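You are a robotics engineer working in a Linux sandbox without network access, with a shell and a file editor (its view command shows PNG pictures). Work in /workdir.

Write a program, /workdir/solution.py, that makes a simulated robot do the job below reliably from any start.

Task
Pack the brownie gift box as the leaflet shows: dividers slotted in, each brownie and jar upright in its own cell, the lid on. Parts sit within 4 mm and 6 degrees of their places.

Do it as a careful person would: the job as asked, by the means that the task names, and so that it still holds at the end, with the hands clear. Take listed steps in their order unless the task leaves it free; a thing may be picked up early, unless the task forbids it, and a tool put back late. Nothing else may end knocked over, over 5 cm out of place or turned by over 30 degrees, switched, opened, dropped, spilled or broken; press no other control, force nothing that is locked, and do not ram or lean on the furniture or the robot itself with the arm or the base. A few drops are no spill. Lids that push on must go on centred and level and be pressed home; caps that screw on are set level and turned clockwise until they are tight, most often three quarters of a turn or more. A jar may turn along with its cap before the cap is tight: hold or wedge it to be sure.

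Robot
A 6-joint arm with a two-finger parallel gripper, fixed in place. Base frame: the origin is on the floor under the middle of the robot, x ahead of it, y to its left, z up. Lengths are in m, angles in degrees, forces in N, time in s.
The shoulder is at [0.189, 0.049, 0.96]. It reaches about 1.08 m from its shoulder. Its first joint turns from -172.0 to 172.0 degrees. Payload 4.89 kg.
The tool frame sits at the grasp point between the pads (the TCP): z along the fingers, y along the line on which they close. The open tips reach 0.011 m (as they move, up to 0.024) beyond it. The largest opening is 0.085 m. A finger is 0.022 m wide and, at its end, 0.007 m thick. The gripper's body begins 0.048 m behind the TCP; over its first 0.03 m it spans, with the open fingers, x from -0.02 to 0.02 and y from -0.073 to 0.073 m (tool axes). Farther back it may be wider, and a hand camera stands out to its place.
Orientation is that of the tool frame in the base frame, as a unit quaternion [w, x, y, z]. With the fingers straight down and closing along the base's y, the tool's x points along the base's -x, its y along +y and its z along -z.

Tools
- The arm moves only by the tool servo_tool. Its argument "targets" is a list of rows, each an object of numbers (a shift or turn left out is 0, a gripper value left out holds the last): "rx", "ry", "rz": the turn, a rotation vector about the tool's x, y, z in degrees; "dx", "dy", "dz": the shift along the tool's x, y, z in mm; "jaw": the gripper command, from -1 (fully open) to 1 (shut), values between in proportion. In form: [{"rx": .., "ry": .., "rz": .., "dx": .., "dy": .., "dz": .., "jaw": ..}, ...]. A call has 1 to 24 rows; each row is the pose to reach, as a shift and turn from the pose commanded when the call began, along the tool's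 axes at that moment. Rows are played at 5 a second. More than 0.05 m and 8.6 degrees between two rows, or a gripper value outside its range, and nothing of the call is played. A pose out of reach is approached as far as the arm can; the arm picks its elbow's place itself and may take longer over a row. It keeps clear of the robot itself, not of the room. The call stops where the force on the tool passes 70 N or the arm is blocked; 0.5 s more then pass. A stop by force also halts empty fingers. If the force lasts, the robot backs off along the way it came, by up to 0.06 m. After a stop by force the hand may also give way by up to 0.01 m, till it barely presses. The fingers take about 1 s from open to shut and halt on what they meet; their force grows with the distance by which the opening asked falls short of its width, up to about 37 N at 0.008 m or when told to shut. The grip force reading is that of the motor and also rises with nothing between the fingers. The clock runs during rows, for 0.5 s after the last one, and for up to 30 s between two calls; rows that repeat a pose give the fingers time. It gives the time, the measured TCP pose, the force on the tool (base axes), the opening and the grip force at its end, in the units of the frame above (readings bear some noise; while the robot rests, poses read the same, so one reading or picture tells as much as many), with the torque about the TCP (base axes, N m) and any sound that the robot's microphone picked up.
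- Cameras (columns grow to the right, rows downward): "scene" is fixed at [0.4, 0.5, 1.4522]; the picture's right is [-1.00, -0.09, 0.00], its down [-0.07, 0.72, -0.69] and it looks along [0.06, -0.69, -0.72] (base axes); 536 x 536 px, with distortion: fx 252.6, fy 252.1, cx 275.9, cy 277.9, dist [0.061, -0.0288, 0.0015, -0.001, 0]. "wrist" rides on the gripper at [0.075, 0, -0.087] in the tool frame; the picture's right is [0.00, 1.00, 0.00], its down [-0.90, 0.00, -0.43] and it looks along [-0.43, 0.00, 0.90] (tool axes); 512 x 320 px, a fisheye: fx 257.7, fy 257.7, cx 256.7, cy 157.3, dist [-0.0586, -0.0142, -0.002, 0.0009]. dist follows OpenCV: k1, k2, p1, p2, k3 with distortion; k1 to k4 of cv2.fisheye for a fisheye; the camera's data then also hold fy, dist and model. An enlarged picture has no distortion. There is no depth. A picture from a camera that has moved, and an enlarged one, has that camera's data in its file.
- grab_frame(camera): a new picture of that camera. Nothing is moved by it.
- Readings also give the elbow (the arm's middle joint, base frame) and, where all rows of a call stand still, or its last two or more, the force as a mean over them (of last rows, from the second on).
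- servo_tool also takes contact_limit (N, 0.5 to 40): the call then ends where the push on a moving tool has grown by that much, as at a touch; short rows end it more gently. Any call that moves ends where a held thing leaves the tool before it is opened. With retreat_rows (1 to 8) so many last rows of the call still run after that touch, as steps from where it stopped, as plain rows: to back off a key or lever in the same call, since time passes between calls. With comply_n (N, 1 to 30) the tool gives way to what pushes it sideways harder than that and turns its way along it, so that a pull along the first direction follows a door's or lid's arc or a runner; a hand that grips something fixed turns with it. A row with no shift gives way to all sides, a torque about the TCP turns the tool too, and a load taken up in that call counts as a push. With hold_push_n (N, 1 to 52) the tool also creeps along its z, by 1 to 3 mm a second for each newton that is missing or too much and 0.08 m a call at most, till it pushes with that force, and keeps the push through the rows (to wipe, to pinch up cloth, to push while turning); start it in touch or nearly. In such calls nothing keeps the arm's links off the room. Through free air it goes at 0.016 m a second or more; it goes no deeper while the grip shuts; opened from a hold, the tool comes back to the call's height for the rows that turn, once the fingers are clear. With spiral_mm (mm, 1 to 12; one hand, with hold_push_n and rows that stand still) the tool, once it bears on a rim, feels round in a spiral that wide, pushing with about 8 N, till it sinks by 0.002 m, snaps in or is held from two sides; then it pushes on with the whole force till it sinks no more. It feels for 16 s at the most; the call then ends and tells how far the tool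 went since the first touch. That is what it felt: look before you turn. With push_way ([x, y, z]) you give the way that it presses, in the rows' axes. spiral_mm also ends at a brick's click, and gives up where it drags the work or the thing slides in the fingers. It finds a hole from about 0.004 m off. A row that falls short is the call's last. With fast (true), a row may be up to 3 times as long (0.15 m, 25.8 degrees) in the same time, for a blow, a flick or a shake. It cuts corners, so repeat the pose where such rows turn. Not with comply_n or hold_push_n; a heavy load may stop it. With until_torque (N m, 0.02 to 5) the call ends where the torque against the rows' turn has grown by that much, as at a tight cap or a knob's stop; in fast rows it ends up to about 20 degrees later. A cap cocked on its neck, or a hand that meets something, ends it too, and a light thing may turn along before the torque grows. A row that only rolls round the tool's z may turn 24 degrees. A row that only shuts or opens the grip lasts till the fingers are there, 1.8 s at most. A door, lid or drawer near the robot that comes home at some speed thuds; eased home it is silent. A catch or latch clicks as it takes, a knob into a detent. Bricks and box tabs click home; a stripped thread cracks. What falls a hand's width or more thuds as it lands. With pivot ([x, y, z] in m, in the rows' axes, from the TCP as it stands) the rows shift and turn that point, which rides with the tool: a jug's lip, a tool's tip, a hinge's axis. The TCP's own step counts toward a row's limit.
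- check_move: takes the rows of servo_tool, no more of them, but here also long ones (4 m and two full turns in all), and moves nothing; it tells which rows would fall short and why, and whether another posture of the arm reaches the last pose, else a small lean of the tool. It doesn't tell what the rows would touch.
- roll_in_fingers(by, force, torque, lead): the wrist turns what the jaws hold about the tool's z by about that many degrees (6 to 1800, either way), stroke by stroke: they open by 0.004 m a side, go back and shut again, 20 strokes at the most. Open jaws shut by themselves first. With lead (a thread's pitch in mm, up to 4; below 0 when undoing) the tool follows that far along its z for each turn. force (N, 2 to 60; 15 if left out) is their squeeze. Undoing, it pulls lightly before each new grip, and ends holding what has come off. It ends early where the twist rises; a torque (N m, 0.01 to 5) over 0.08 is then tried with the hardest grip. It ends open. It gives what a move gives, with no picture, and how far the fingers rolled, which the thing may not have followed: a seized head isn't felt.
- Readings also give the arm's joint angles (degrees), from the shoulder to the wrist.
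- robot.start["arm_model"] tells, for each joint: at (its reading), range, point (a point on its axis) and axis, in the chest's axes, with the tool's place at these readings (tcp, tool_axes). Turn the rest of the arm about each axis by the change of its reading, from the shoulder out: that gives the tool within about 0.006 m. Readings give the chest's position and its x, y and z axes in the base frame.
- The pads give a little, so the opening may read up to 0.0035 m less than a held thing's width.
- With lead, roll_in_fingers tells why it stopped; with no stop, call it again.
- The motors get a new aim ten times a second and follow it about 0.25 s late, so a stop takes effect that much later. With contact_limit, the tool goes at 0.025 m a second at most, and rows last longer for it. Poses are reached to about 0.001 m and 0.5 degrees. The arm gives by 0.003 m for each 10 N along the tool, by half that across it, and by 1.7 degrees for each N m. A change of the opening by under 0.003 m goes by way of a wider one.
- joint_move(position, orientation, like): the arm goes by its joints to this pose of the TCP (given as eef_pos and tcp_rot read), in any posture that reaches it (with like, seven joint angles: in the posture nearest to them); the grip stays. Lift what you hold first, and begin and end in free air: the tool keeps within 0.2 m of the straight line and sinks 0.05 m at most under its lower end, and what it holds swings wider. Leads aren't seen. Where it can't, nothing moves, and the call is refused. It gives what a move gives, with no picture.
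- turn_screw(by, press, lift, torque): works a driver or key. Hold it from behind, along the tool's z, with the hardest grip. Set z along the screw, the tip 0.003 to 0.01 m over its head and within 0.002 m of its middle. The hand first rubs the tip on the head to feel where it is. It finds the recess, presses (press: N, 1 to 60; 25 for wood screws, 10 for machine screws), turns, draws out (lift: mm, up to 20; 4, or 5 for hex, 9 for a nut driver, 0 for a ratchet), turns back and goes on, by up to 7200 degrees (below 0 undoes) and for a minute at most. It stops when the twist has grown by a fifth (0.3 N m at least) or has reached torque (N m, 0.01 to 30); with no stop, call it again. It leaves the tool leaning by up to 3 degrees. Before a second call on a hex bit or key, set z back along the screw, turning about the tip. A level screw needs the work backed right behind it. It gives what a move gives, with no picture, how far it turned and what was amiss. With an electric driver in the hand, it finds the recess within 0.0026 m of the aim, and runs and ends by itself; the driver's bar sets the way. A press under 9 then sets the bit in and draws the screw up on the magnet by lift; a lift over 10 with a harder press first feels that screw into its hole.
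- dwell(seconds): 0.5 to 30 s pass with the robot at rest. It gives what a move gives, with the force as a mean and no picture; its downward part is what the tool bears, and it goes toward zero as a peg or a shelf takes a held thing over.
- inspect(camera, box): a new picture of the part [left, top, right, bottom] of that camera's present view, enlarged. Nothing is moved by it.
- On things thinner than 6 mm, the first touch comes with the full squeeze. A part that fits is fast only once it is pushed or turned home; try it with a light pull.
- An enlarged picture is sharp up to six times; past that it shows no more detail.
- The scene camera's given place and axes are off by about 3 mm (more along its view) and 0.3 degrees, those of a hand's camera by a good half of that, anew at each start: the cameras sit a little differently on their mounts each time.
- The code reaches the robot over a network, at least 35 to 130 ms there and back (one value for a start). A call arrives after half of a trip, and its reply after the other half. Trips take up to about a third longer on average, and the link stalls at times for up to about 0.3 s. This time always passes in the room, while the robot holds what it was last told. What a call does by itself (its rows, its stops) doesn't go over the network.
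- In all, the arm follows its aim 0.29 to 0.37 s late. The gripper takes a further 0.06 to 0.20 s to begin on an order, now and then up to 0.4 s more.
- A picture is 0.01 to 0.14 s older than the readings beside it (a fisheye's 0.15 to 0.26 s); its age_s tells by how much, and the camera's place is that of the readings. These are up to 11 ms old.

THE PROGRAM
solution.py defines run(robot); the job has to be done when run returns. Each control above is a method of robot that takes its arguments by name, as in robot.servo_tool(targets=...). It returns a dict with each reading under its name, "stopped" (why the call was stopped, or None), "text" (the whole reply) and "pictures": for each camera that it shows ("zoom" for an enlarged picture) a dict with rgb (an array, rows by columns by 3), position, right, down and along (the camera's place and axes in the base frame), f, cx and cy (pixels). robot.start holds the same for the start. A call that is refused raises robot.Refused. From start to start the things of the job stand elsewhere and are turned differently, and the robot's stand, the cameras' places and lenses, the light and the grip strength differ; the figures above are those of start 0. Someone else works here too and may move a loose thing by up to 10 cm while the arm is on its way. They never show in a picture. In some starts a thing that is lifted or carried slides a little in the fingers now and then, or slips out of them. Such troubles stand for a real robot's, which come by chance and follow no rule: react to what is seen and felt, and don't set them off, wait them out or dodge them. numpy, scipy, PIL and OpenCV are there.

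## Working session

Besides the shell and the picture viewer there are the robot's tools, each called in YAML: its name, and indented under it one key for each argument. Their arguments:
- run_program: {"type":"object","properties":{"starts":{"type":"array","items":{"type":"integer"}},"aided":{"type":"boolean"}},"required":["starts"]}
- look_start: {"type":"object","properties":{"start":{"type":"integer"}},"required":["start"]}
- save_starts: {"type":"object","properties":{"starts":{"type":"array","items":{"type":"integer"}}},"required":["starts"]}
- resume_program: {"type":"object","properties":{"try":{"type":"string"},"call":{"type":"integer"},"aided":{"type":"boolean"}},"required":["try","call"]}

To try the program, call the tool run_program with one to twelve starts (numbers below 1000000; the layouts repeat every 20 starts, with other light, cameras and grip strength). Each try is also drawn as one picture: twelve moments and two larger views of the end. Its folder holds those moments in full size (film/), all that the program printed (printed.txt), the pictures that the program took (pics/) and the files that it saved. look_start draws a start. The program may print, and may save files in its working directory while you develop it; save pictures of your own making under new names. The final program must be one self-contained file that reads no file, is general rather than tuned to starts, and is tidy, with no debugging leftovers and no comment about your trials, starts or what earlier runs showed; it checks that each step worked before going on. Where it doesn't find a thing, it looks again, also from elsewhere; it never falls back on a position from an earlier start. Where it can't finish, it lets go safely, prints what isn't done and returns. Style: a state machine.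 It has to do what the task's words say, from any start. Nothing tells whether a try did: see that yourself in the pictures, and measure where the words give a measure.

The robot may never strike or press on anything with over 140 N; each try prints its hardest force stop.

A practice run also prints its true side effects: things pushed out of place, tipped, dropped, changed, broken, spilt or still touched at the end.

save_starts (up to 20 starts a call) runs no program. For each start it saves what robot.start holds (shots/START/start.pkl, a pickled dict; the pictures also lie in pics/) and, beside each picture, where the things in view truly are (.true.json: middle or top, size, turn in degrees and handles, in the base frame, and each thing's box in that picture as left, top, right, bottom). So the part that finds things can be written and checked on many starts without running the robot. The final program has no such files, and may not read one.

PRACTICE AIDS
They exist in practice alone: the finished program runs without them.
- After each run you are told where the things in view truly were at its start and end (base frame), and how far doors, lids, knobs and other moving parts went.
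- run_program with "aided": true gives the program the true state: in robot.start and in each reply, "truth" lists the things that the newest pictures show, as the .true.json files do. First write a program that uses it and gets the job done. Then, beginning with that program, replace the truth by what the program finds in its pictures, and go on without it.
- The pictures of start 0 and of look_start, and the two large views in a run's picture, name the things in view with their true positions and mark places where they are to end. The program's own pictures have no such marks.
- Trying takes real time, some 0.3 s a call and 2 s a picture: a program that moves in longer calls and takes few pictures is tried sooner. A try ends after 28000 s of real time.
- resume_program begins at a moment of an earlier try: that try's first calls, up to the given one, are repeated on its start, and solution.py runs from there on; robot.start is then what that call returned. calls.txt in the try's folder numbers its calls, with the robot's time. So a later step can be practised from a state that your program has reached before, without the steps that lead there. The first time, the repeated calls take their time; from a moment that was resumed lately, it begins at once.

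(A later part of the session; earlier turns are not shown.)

View /workdir/v/a.png

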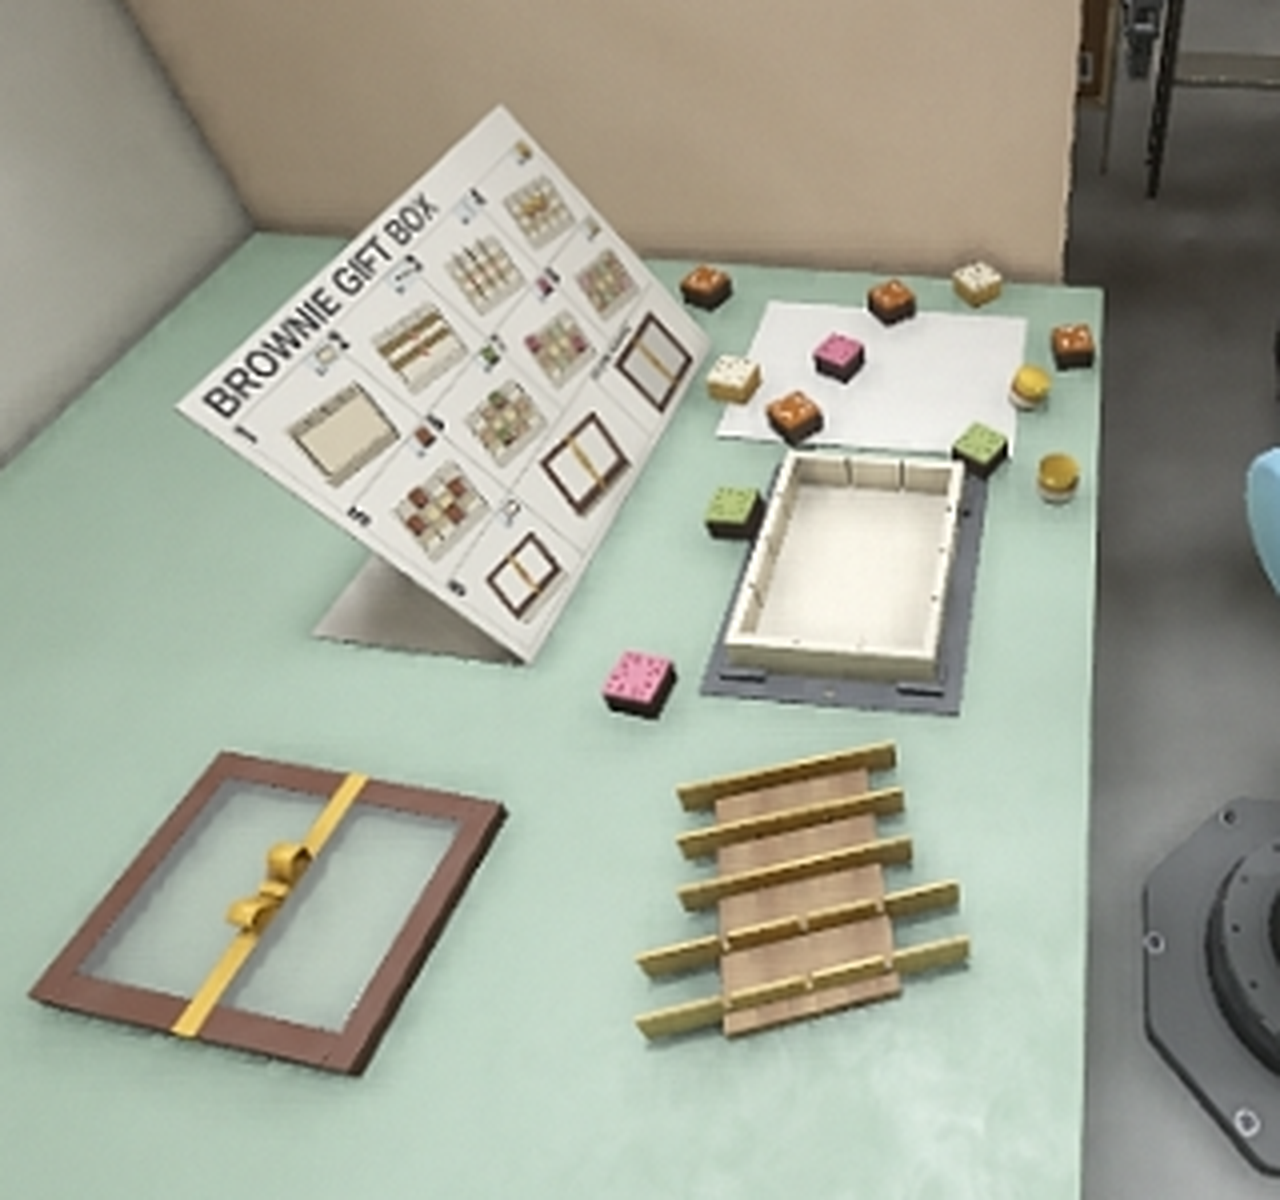

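View /workdir/v/b.png

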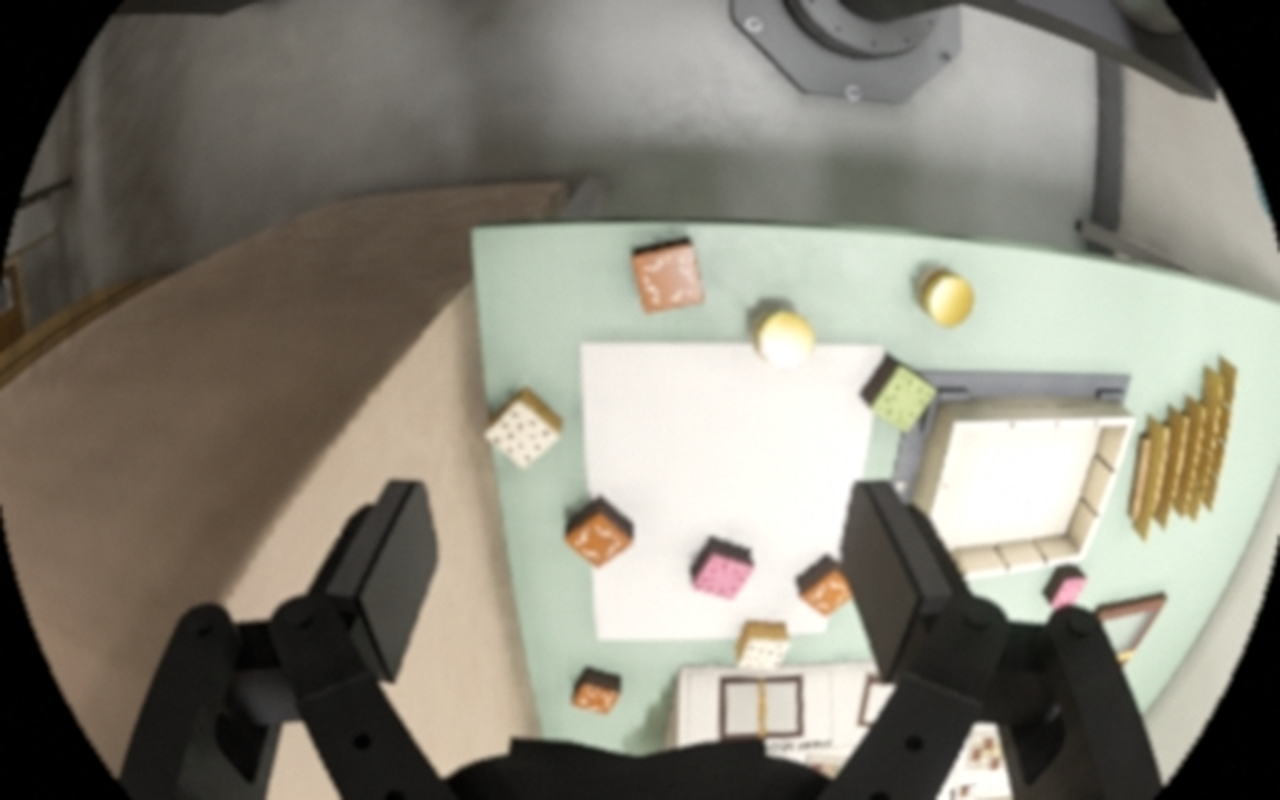

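View /workdir/v/all0.png

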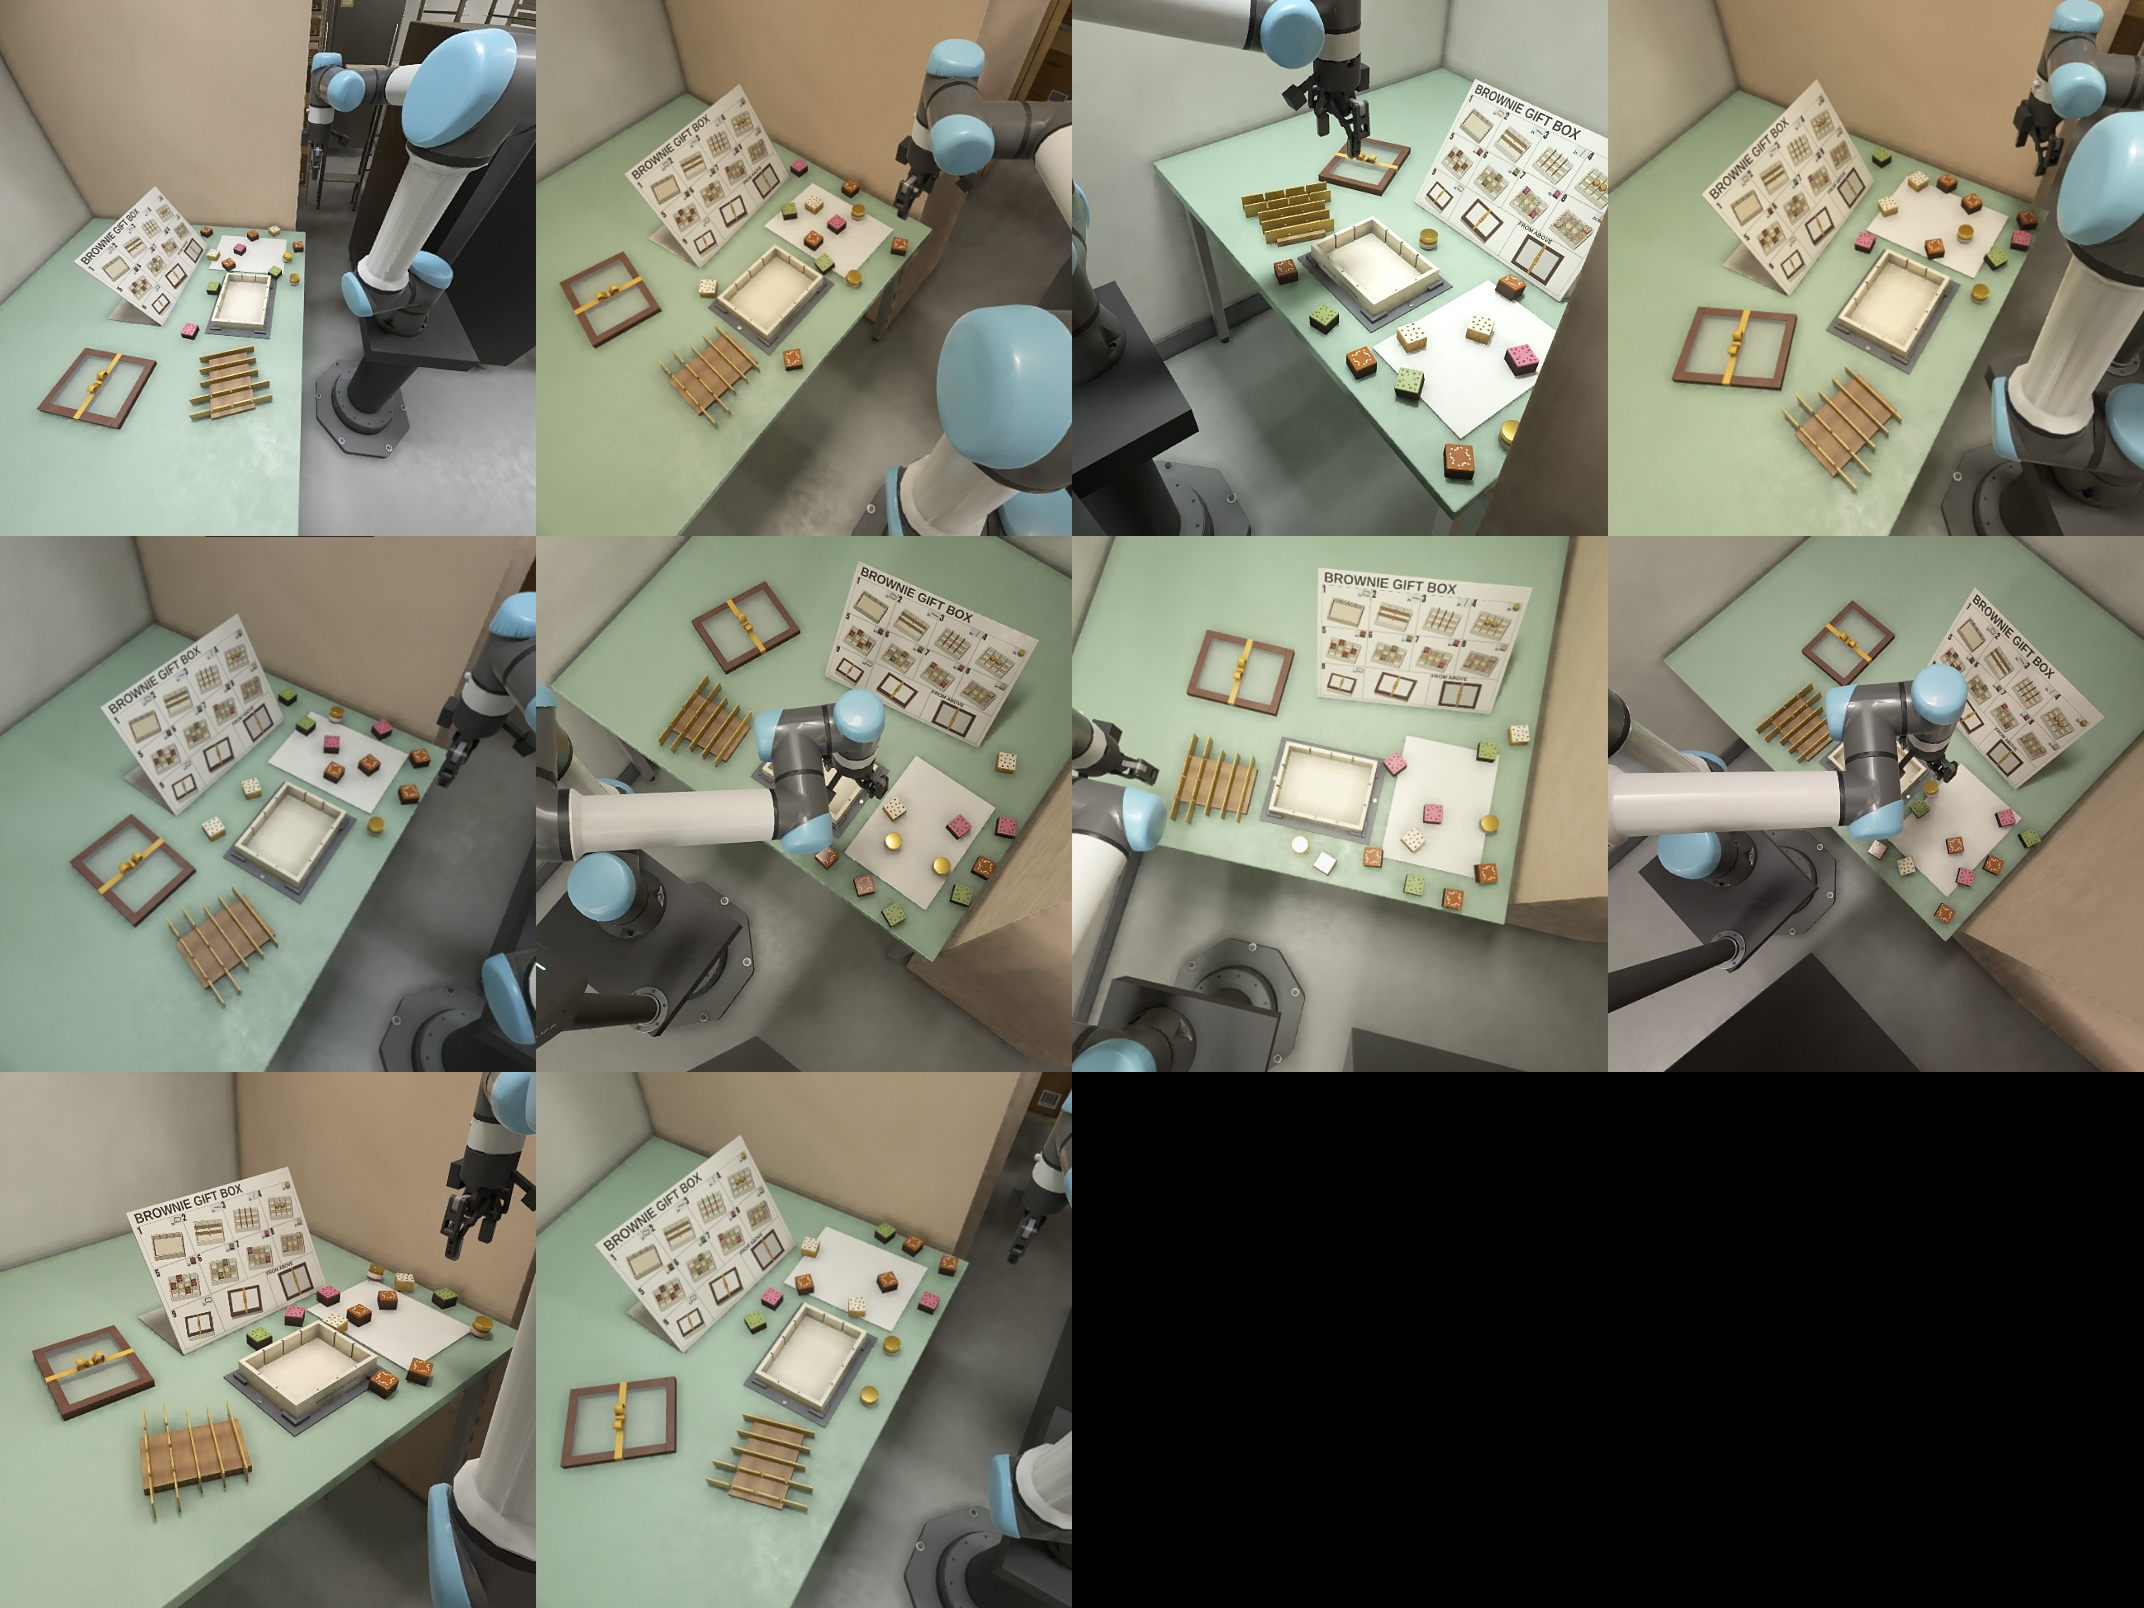

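View /workdir/v/all1.png

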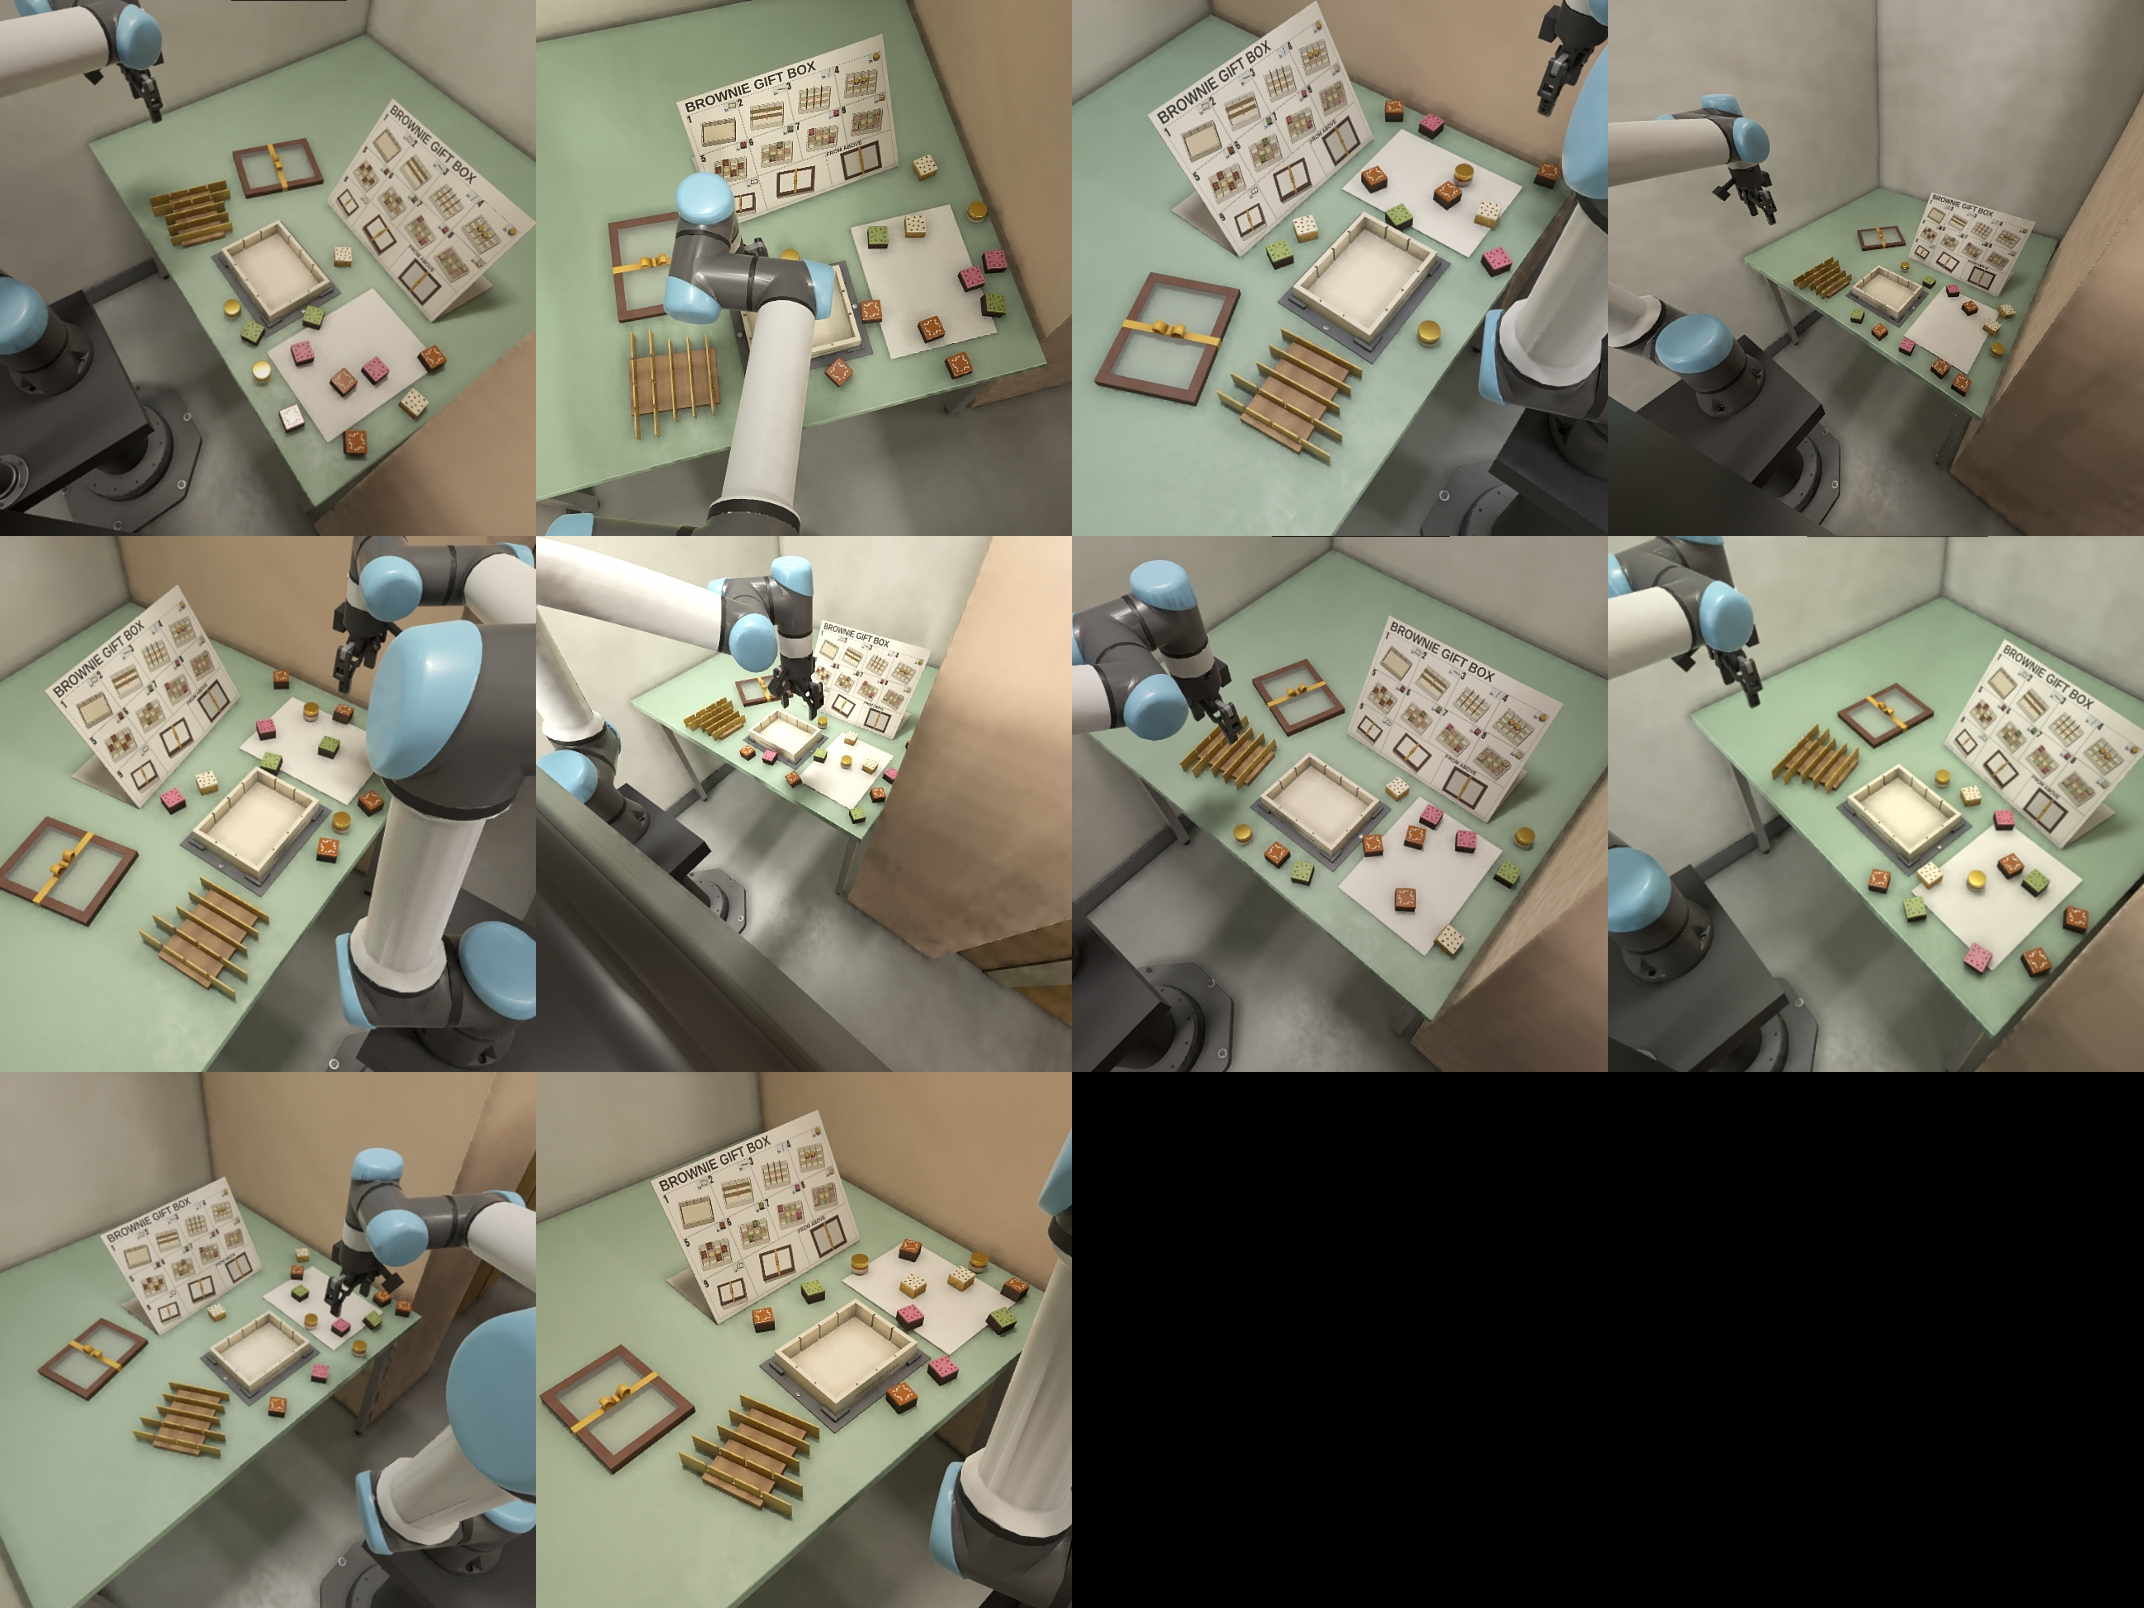

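```bash
cd /workdir; python3 -c "
import json,pickle
for s in range(20):
    d=pickle.load(open(f'shots/{s}/start.pkl','rb'))
    print('==',s,d['eef_pos'],d['tcp_rot'],d['joint angles'],d['chest position'],d['arm_model']['point'][0], d['pictures']['scene']['position'], d['pictures']['scene']['f'],d['pictures']['wrist']['f'],d['pictures']['wrist']['model'],d['pictures']['wrist']['rgb'].shape)
    T={}
    for c in ('scene','wrist'):
        for t in json.load(open(f'shots/{s}/pics/000_{c}.true.json'))['things']:
            T[(t['name'],tuple(t['centre']))]=t
    if s<4:
      for t in T.values(): print('  ',t['name'],t['centre'],t['size'],t['yaw'],t['tilt'],t['foot_top_z'],{k:v for k,v in t.items() if k not in ('name','centre','size','yaw','tilt','foot_top_z','box')})
    else:
      print(len(T),set(t['name'] for t in T.values()),[(t['centre'],t['yaw']) for t in T.values() if 'long' in t['name']][:1],sorted(t['tilt'] for t in T.values())[-4:])
"
```

```text
== 0 [0.3497, -0.3822, 1.0773] [0.0, 0.0, 1.0, 0.0] [-69.1, -3.6, 0.0, 103.1, 99.5, 90.0, -69.1] [0.0, -0.0, 0.9599] [0.06, 0.0, 0.0] [0.4    0.5    1.4522] 252.6 257.7 fisheye (320, 512, 3)
   long gold divider [0.525, 0.299, 0.762] [0.206, 0.003, 0.035] 18.0 0 [0.745, 0.78] {}
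   long gold divider [0.536, 0.265, 0.762] [0.206, 0.003, 0.035] 18.0 0 [0.745, 0.78] {}
   short gold divider [0.548, 0.231, 0.762] [0.156, 0.003, 0.035] 18.0 0 [0.745, 0.78] {}
   short gold divider [0.559, 0.197, 0.762] [0.156, 0.003, 0.035] 18.0 0 [0.745, 0.78] {}
   short gold divider [0.571, 0.163, 0.762] [0.156, 0.003, 0.035] 18.0 0 [0.745, 0.78] {}
   toffee sauce jar [0.389, -0.162, 0.757] [0.039, 0.039, 0.034] -148.0 0 [0.74, 0.774] {}
   toffee sauce jar [0.425, -0.285, 0.761] [0.039, 0.039, 0.034] -151.0 15 [0.738, 0.784] {}
   toffee brownie [0.655, -0.217, 0.761] [0.041, 0.041, 0.03] -133.0 0 [0.746, 0.776] {}
   toffee brownie [0.807, -0.428, 0.755] [0.041, 0.041, 0.03] 157.0 0 [0.74, 0.77] {}
   toffee brownie [0.382, -0.364, 0.755] [0.041, 0.041, 0.03] 13.0 0 [0.74, 0.77] {}
   toffee brownie [0.589, -0.415, 0.761] [0.041, 0.041, 0.03] 42.0 0 [0.746, 0.776] {}
   pistachio brownie [0.466, -0.19, 0.76] [0.041, 0.041, 0.03] -30.0 3 [0.744, 0.777] {}
   pistachio brownie [0.681, -0.089, 0.757] [0.041, 0.041, 0.03] -4.0 7 [0.74, 0.775] {}
   raspberry brownie [0.629, -0.314, 0.761] [0.041, 0.041, 0.03] -23.0 0 [0.746, 0.776] {}
   raspberry brownie [0.708, 0.093, 0.755] [0.041, 0.041, 0.03] -98.0 0 [0.74, 0.77] {}
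   blondie [0.73, -0.267, 0.761] [0.041, 0.041, 0.03] -101.0 0 [0.746, 0.776] {}
== 1 [0.4828, -0.3477, 1.0749] [0.0, 0.0, 1.0, 0.0] [-53.6, 6.0, 0.0, 93.7, 99.7, 90.0, -53.6] [0.0, -0.0001, 0.9601] [0.06, 0.0, 0.0] [0.2656 0.2492 1.7021] 432.0 257.7 fisheye (320, 512, 3)
   long gold divider [0.682, 0.172, 0.762] [0.206, 0.003, 0.035] -5.0 0 [0.745, 0.78] {}
   long gold divider [0.679, 0.136, 0.762] [0.206, 0.003, 0.035] -5.0 0 [0.745, 0.78] {}
   short gold divider [0.676, 0.101, 0.762] [0.156, 0.003, 0.035] -5.0 0 [0.745, 0.78] {}
   short gold divider [0.673, 0.065, 0.762] [0.156, 0.003, 0.035] -5.0 0 [0.745, 0.78] {}
   short gold divider [0.669, 0.029, 0.762] [0.156, 0.003, 0.035] -5.0 0 [0.745, 0.78] {}
   toffee sauce jar [0.694, -0.498, 0.763] [0.039, 0.039, 0.034] 4.0 0 [0.746, 0.78] {}
   toffee sauce jar [0.572, -0.303, 0.76] [0.039, 0.039, 0.034] 134.0 13 [0.738, 0.783] {}
   toffee brownie [0.731, -0.337, 0.761] [0.041, 0.041, 0.03] 180.0 0 [0.746, 0.776] {}
   toffee brownie [0.536, -0.473, 0.755] [0.041, 0.041, 0.03] 115.0 0 [0.74, 0.77] {}
   toffee brownie [0.55, -0.033, 0.755] [0.041, 0.041, 0.03] 139.0 0 [0.74, 0.77] {}
   toffee brownie [0.772, -0.569, 0.755] [0.041, 0.041, 0.03] -94.0 0 [0.74, 0.77] {}
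   pistachio brownie [0.659, -0.294, 0.76] [0.041, 0.041, 0.03] -104.0 14 [0.74, 0.781] {}
   pistachio brownie [0.854, -0.378, 0.761] [0.041, 0.041, 0.03] -39.0 0 [0.746, 0.776] {}
   raspberry brownie [0.716, -0.425, 0.761] [0.041, 0.041, 0.03] 84.0 0 [0.746, 0.776] {}
   raspberry brownie [0.952, -0.54, 0.755] [0.041, 0.041, 0.03] 85.0 0 [0.74, 0.77] {}
   blondie [0.847, -0.048, 0.755] [0.041, 0.041, 0.03] -143.0 0 [0.74, 0.77] {}
== 2 [0.5695, -0.0294, 1.0344] [0.0, 0.0, 1.0, 0.0] [-18.5, 2.1, 0.0, 103.9, 106.0, 90.0, -18.5] [-0.0001, 0.0001, 0.96] [0.06, 0.0, 0.0] [ 0.0893 -0.7239  1.5105] 537.8 257.7 fisheye (320, 512, 3)
   long gold divider [0.591, 0.229, 0.762] [0.206, 0.003, 0.035] -18.0 0 [0.745, 0.78] {}
   long gold divider [0.58, 0.194, 0.762] [0.206, 0.003, 0.035] -18.0 0 [0.745, 0.78] {}
   short gold divider [0.569, 0.16, 0.762] [0.156, 0.003, 0.035] -18.0 0 [0.745, 0.78] {}
   short gold divider [0.558, 0.126, 0.762] [0.156, 0.003, 0.035] -18.0 0 [0.745, 0.78] {}
   short gold divider [0.547, 0.091, 0.762] [0.156, 0.003, 0.035] -18.0 0 [0.745, 0.78] {}
   toffee sauce jar [0.761, -0.092, 0.757] [0.039, 0.039, 0.034] 4.0 0 [0.74, 0.774] {}
   toffee sauce jar [0.547, -0.521, 0.757] [0.039, 0.039, 0.034] 62.0 0 [0.74, 0.774] {}
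   toffee brownie [0.443, -0.272, 0.755] [0.041, 0.041, 0.03] -99.0 0 [0.74, 0.77] {}
   toffee brownie [0.457, 0.004, 0.755] [0.041, 0.041, 0.03] 164.0 0 [0.74, 0.77] {}
   toffee brownie [0.791, -0.299, 0.76] [0.041, 0.041, 0.03] 95.0 15 [0.74, 0.78] {}
   toffee brownie [0.452, -0.502, 0.755] [0.041, 0.041, 0.03] 49.0 0 [0.74, 0.77] {}
   pistachio brownie [0.448, -0.15, 0.755] [0.041, 0.041, 0.03] -164.0 0 [0.74, 0.77] {}
   pistachio brownie [0.48, -0.357, 0.76] [0.041, 0.041, 0.03] -144.0 12 [0.74, 0.781] {}
   raspberry brownie [0.9, -0.474, 0.755] [0.041, 0.041, 0.03] -172.0 0 [0.74, 0.77] {}
   raspberry brownie [0.669, -0.432, 0.761] [0.041, 0.041, 0.03] 69.0 0 [0.746, 0.776] {}
   blondie [0.549, -0.283, 0.761] [0.041, 0.041, 0.03] -102.0 0 [0.746, 0.776] {}
== 3 [-0.028, -0.5596, 0.9971] [0.0, 0.0, 1.0, 0.0] [-112.6, 11.3, 0.0, 99.2, 110.6, 90.0, -112.6] [0.0001, -0.0001, 0.9599] [0.06, 0.0, 0.0] [0.4728 0.1047 1.684 ] 475.7 257.7 fisheye (320, 512, 3)
   long gold divider [0.525, -0.156, 0.762] [0.206, 0.003, 0.035] -59.0 0 [0.745, 0.78] {}
   long gold divider [0.494, -0.175, 0.762] [0.206, 0.003, 0.035] -59.0 0 [0.745, 0.78] {}
   short gold divider [0.463, -0.193, 0.762] [0.156, 0.003, 0.035] -59.0 0 [0.745, 0.78] {}
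   short gold divider [0.432, -0.212, 0.762] [0.156, 0.003, 0.035] -59.0 0 [0.745, 0.78] {}
   short gold divider [0.401, -0.23, 0.762] [0.156, 0.003, 0.035] -59.0 0 [0.745, 0.78] {}
   toffee sauce jar [0.104, -0.397, 0.757] [0.039, 0.039, 0.034] -53.0 0 [0.74, 0.774] {}
   toffee sauce jar [0.076, -0.568, 0.763] [0.039, 0.039, 0.034] -157.0 0 [0.746, 0.78] {}
   toffee brownie [0.022, -0.661, 0.761] [0.041, 0.041, 0.03] 13.0 0 [0.746, 0.776] {}
   toffee brownie [0.059, -0.749, 0.759] [0.041, 0.041, 0.03] 26.0 10 [0.74, 0.778] {}
   toffee brownie [-0.096, -0.575, 0.755] [0.041, 0.041, 0.03] -96.0 0 [0.74, 0.77] {}
   toffee brownie [0.163, -0.546, 0.761] [0.041, 0.041, 0.03] 86.0 0 [0.746, 0.776] {}
   pistachio brownie [0.029, -0.481, 0.758] [0.041, 0.041, 0.03] 108.0 10 [0.74, 0.776] {}
   pistachio brownie [0.201, -0.896, 0.755] [0.041, 0.041, 0.03] -152.0 0 [0.74, 0.77] {}
   raspberry brownie [-0.052, -0.519, 0.755] [0.041, 0.041, 0.03] 149.0 0 [0.74, 0.77] {}
   raspberry brownie [0.321, -0.613, 0.755] [0.041, 0.041, 0.03] 144.0 0 [0.74, 0.77] {}
   blondie [0.236, -0.709, 0.761] [0.041, 0.041, 0.03] -80.0 0 [0.746, 0.776] {}
== 4 [0.4135, -0.1695, 1.0399] [0.0, 0.0, 1.0, -0.001] [-45.6, -15.5, 0.0, 118.4, 102.9, 90.0, -45.6] [0.0001, -0.0002, 0.9601] [0.06, 0.0, 0.0] [0.3895 0.4435 1.6652] 456.1 257.7 fisheye (320, 512, 3)
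16 {'short gold divider', 'blondie', 'long gold divider', 'toffee brownie', 'raspberry brownie', 'pistachio brownie', 'toffee sauce jar'} [([0.666, 0.308, 0.762], -19.0)] [0, 0, 0, 15]
== 5 [0.4916, -0.256, 1.0471] [0.0, 0.0, 1.0, 0.0] [-46.2, 0.5, 0.0, 103.7, 104.1, 90.0, -46.2] [0.0002, -0.0001, 0.9599] [0.06, 0.0, 0.0] [ 0.1179 -0.4408  2.1821] 637.2 257.7 fisheye (320, 512, 3)
16 {'short gold divider', 'blondie', 'long gold divider', 'toffee brownie', 'raspberry brownie', 'pistachio brownie', 'toffee sauce jar'} [([0.491, 0.219, 0.762], 4.0)] [0, 0, 0, 0]
== 6 [0.5455, 0.1379, 1.0041] [0.0, 0.0, 1.0, 0.0] [0.4, 2.7, 0.0, 108.0, 110.7, 90.0, 0.4] [0.0, -0.0, 0.9602] [0.06, 0.0, 0.0] [ 0.3873 -0.3111  1.8832] 500.9 257.7 fisheye (320, 512, 3)
16 {'short gold divider', 'blondie', 'long gold divider', 'toffee brownie', 'raspberry brownie', 'pistachio brownie', 'toffee sauce jar'} [([0.612, 0.129, 0.762], 1.0)] [0, 3, 11, 11]
== 7 [0.5193, -0.2162, 1.0563] [0.0, 0.0, 1.0, 0.0] [-40.5, 1.0, 0.0, 101.8, 102.8, 90.0, -40.5] [-0.0, 0.0001, 0.96] [0.06, 0.0, 0.0] [ 0.2779 -0.3477  1.8526] 405.4 257.7 fisheye (320, 512, 3)
16 {'short gold divider', 'blondie', 'long gold divider', 'toffee brownie', 'raspberry brownie', 'pistachio brownie', 'toffee sauce jar'} [([0.446, 0.215, 0.762], -2.0)] [0, 0, 8, 19]
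== 8 [0.4867, -0.321, 1.0321] [0.0, 0.0, 1.0, 0.0] [-51.5, 5.4, 0.0, 100.7, 106.1, 90.0, -51.5] [0.0001, 0.0001, 0.96] [0.06, 0.0, 0.0] [0.0942 0.4203 1.4099] 521.9 257.7 fisheye (320, 512, 3)
16 {'short gold divider', 'blondie', 'long gold divider', 'toffee brownie', 'raspberry brownie', 'pistachio brownie', 'toffee sauce jar'} [([0.66, 0.211, 0.762], -25.0)] [6, 8, 11, 19]
== 9 [0.3683, -0.3825, 1.0116] [0.0, 0.0, 1.0, 0.0] [-67.0, 0.4, 0.0, 109.1, 109.6, 90.0, -67.0] [0.0001, 0.0001, 0.96] [0.06, 0.0, 0.0] [0.3933 0.3802 1.7088] 478.5 257.7 fisheye (320, 512, 3)
16 {'short gold divider', 'blondie', 'long gold divider', 'toffee brownie', 'raspberry brownie', 'pistachio brownie', 'toffee sauce jar'} [([0.603, 0.23, 0.762], 14.0)] [0, 0, 0, 0]
== 10 [0.4594, 0.2963, 1.0488] [-0.001, 0.0, 1.0, 0.0] [20.9, -0.2, 0.0, 104.1, 103.8, 89.9, 20.9] [0.0001, 0.0, 0.9601] [0.06, 0.0, 0.0] [ 0.2458 -0.5279  1.664 ] 447.6 257.7 fisheye (320, 512, 3)
16 {'short gold divider', 'blondie', 'long gold divider', 'toffee brownie', 'raspberry brownie', 'pistachio brownie', 'toffee sauce jar'} [([0.502, 0.288, 0.762], -14.0)] [0, 4, 5, 6]
== 11 [0.6403, -0.0779, 0.9983] [0.0, 0.0, 1.0, 0.0] [-20.9, 13.8, 0.0, 96.0, 109.8, 90.0, -20.9] [-0.0, -0.0001, 0.96] [0.06, 0.0, 0.0] [ 0.176  -0.102   2.1323] 711.9 257.7 fisheye (320, 512, 3)
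16 {'short gold divider', 'blondie', 'long gold divider', 'toffee brownie', 'raspberry brownie', 'pistachio brownie', 'toffee sauce jar'} [([0.557, 0.146, 0.762], -6.0)] [0, 3, 5, 13]
== 12 [0.3655, -0.35, 1.0366] [0.0, 0.0, 1.0, 0.0] [-65.7, -4.4, 0.0, 110.0, 105.5, 90.0, -65.7] [-0.0002, 0.0, 0.9599] [0.06, 0.0, 0.0] [0.1762 0.473  1.6529] 588.9 257.7 fisheye (320, 512, 3)
16 {'short gold divider', 'blondie', 'long gold divider', 'toffee brownie', 'raspberry brownie', 'pistachio brownie', 'toffee sauce jar'} [([0.464, 0.275, 0.762], 7.0)] [0, 0, 0, 4]
== 13 [0.3871, 0.2244, 1.0765] [0.001, 0.0, 1.0, 0.0] [14.7, -15.8, 0.0, 113.2, 97.5, 90.0, 14.7] [-0.0001, -0.0001, 0.9599] [0.06, 0.0, 0.0] [ 0.05   -0.5     1.4522] 248.4 257.7 fisheye (320, 512, 3)
16 {'short gold divider', 'blondie', 'long gold divider', 'toffee brownie', 'raspberry brownie', 'pistachio brownie', 'toffee sauce jar'} [([0.522, 0.231, 0.762], -4.0)] [0, 0, 0, 0]
== 14 [0.4884, -0.3639, 1.0302] [0.0, 0.0, 1.0, 0.0] [-54.2, 9.3, 0.0, 96.5, 105.9, 90.0, -54.2] [0.0, 0.0001, 0.9602] [0.06, 0.0, 0.0] [0.148  0.3761 1.6565] 531.6 257.7 fisheye (320, 512, 3)
16 {'short gold divider', 'blondie', 'long gold divider', 'toffee brownie', 'raspberry brownie', 'pistachio brownie', 'toffee sauce jar'} [([0.478, 0.176, 0.762], 3.0)] [0, 0, 13, 14]
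== 15 [0.5596, -0.2411, 0.992] [0.0, 0.0, 1.0, -0.001] [-39.7, 10.0, 0.0, 101.6, 111.7, 90.0, -39.7] [0.0, -0.0001, 0.96] [0.06, 0.0, 0.0] [ 0.05   -0.65    1.4522] 266.6 257.7 fisheye (320, 512, 3)
16 {'short gold divider', 'blondie', 'long gold divider', 'toffee brownie', 'raspberry brownie', 'pistachio brownie', 'toffee sauce jar'} [([0.578, 0.253, 0.762], -6.0)] [0, 0, 6, 11]
== 16 [0.5584, 0.0191, 0.9978] [0.0, 0.0, 1.0, 0.0] [-13.4, 2.2, 0.0, 109.5, 111.7, 90.0, -13.4] [-0.0002, -0.0001, 0.9603] [0.06, 0.0, 0.0] [ 0.2597 -0.5558  1.6697] 459.8 257.7 fisheye (320, 512, 3)
16 {'short gold divider', 'blondie', 'long gold divider', 'toffee brownie', 'raspberry brownie', 'pistachio brownie', 'toffee sauce jar'} [([0.625, 0.198, 0.762], 8.0)] [0, 0, 0, 0]
== 17 [0.4052, 0.2148, 1.0687] [0.001, 0.0, 1.0, 0.0] [12.7, -14.1, 0.0, 113.1, 99.1, 90.0, 12.6] [0.0001, 0.0, 0.9601] [0.06, 0.0, 0.0] [ 0.1247 -0.5159  1.6308] 458.7 257.7 fisheye (320, 512, 3)
16 {'short gold divider', 'blondie', 'long gold divider', 'toffee brownie', 'raspberry brownie', 'pistachio brownie', 'toffee sauce jar'} [([0.536, 0.297, 0.762], 20.0)] [0, 0, 5, 12]
== 18 [0.4661, -0.13, 1.022] [0.0, 0.0, 1.0, 0.0] [-36.0, -9.5, 0.0, 116.5, 107.1, 90.0, -36.0] [-0.0001, -0.0, 0.9599] [0.06, 0.0, 0.0] [0.1136 0.4088 1.6019] 404.0 257.7 fisheye (320, 512, 3)
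16 {'short gold divider', 'blondie', 'long gold divider', 'toffee brownie', 'raspberry brownie', 'pistachio brownie', 'toffee sauce jar'} [([0.581, 0.279, 0.762], 34.0)] [0, 0, 0, 16]
== 19 [0.4002, -0.4658, 1.0052] [0.0, 0.0, 1.0, 0.0] [-67.3, 12.3, 0.0, 96.8, 109.1, 90.0, -67.3] [0.0001, 0.0002, 0.96] [0.06, 0.0, 0.0] [0.1155 0.3992 1.5703] 569.5 257.7 fisheye (320, 512, 3)
16 {'short gold divider', 'blondie', 'long gold divider', 'toffee brownie', 'raspberry brownie', 'pistachio brownie', 'toffee sauce jar'} [([0.536, 0.181, 0.762], 20.0)] [0, 0, 9, 11]
```

look_start:
  start: 6

```text
time: 0.0
eef_pos: [0.5455, 0.1379, 1.0041]
tcp_rot: [0.0, 0.0, 1.0, 0.0]
contact_force: [-0.1, 0.5, 0.0]
ft_torque: [-0.01, -0.02, -0.01]
grip_width: 0.0851
finger_force: 0.0
joint angles: [0.4, 2.7, 0.0, 108.0, 110.7, 90.0, 0.4]
elbow: [0.0806, 0.008, 1.3849]
chest position: [0.0, -0.0, 0.9602]
chest axes: [[1.0, 0.0, 0.0], [0.0, 1.0, 0.0], [0.0, 0.0, 1.0]]
pictures: runs/002_start6/pics/000_scene.png, runs/002_start6/pics/000_wrist.png
```

View /workdir/runs/002_start6/pics/000_scene.png

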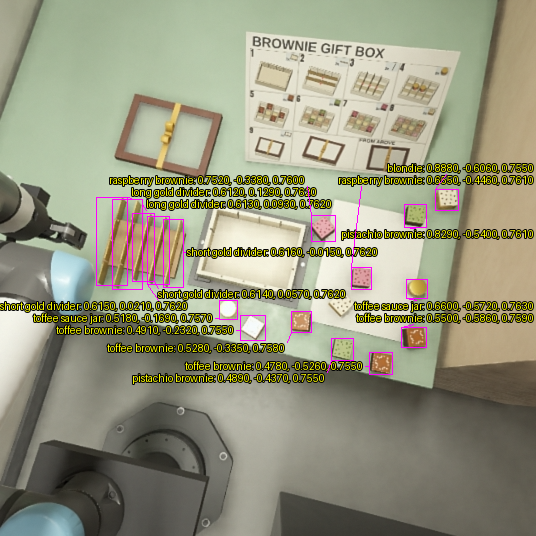

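```bash
cd /workdir; python3 -c "
from PIL import Image
im=Image.open('shots/12/pics/000_scene.png').crop((60,0,320,260)).resize((1300,1300),Image.LANCZOS); im.save('v/a.png')
W=Image.new('RGB',(512*4,320*5))
for i in range(20):
    W.paste(Image.open(f'shots/{i}/pics/000_wrist.png'),(512*(i%4),320*(i//4)))
W.save(f'v/b.png')
"; ls runs runs/*
```

```text
runs:
002_start6

runs/002_start6:
pics
```

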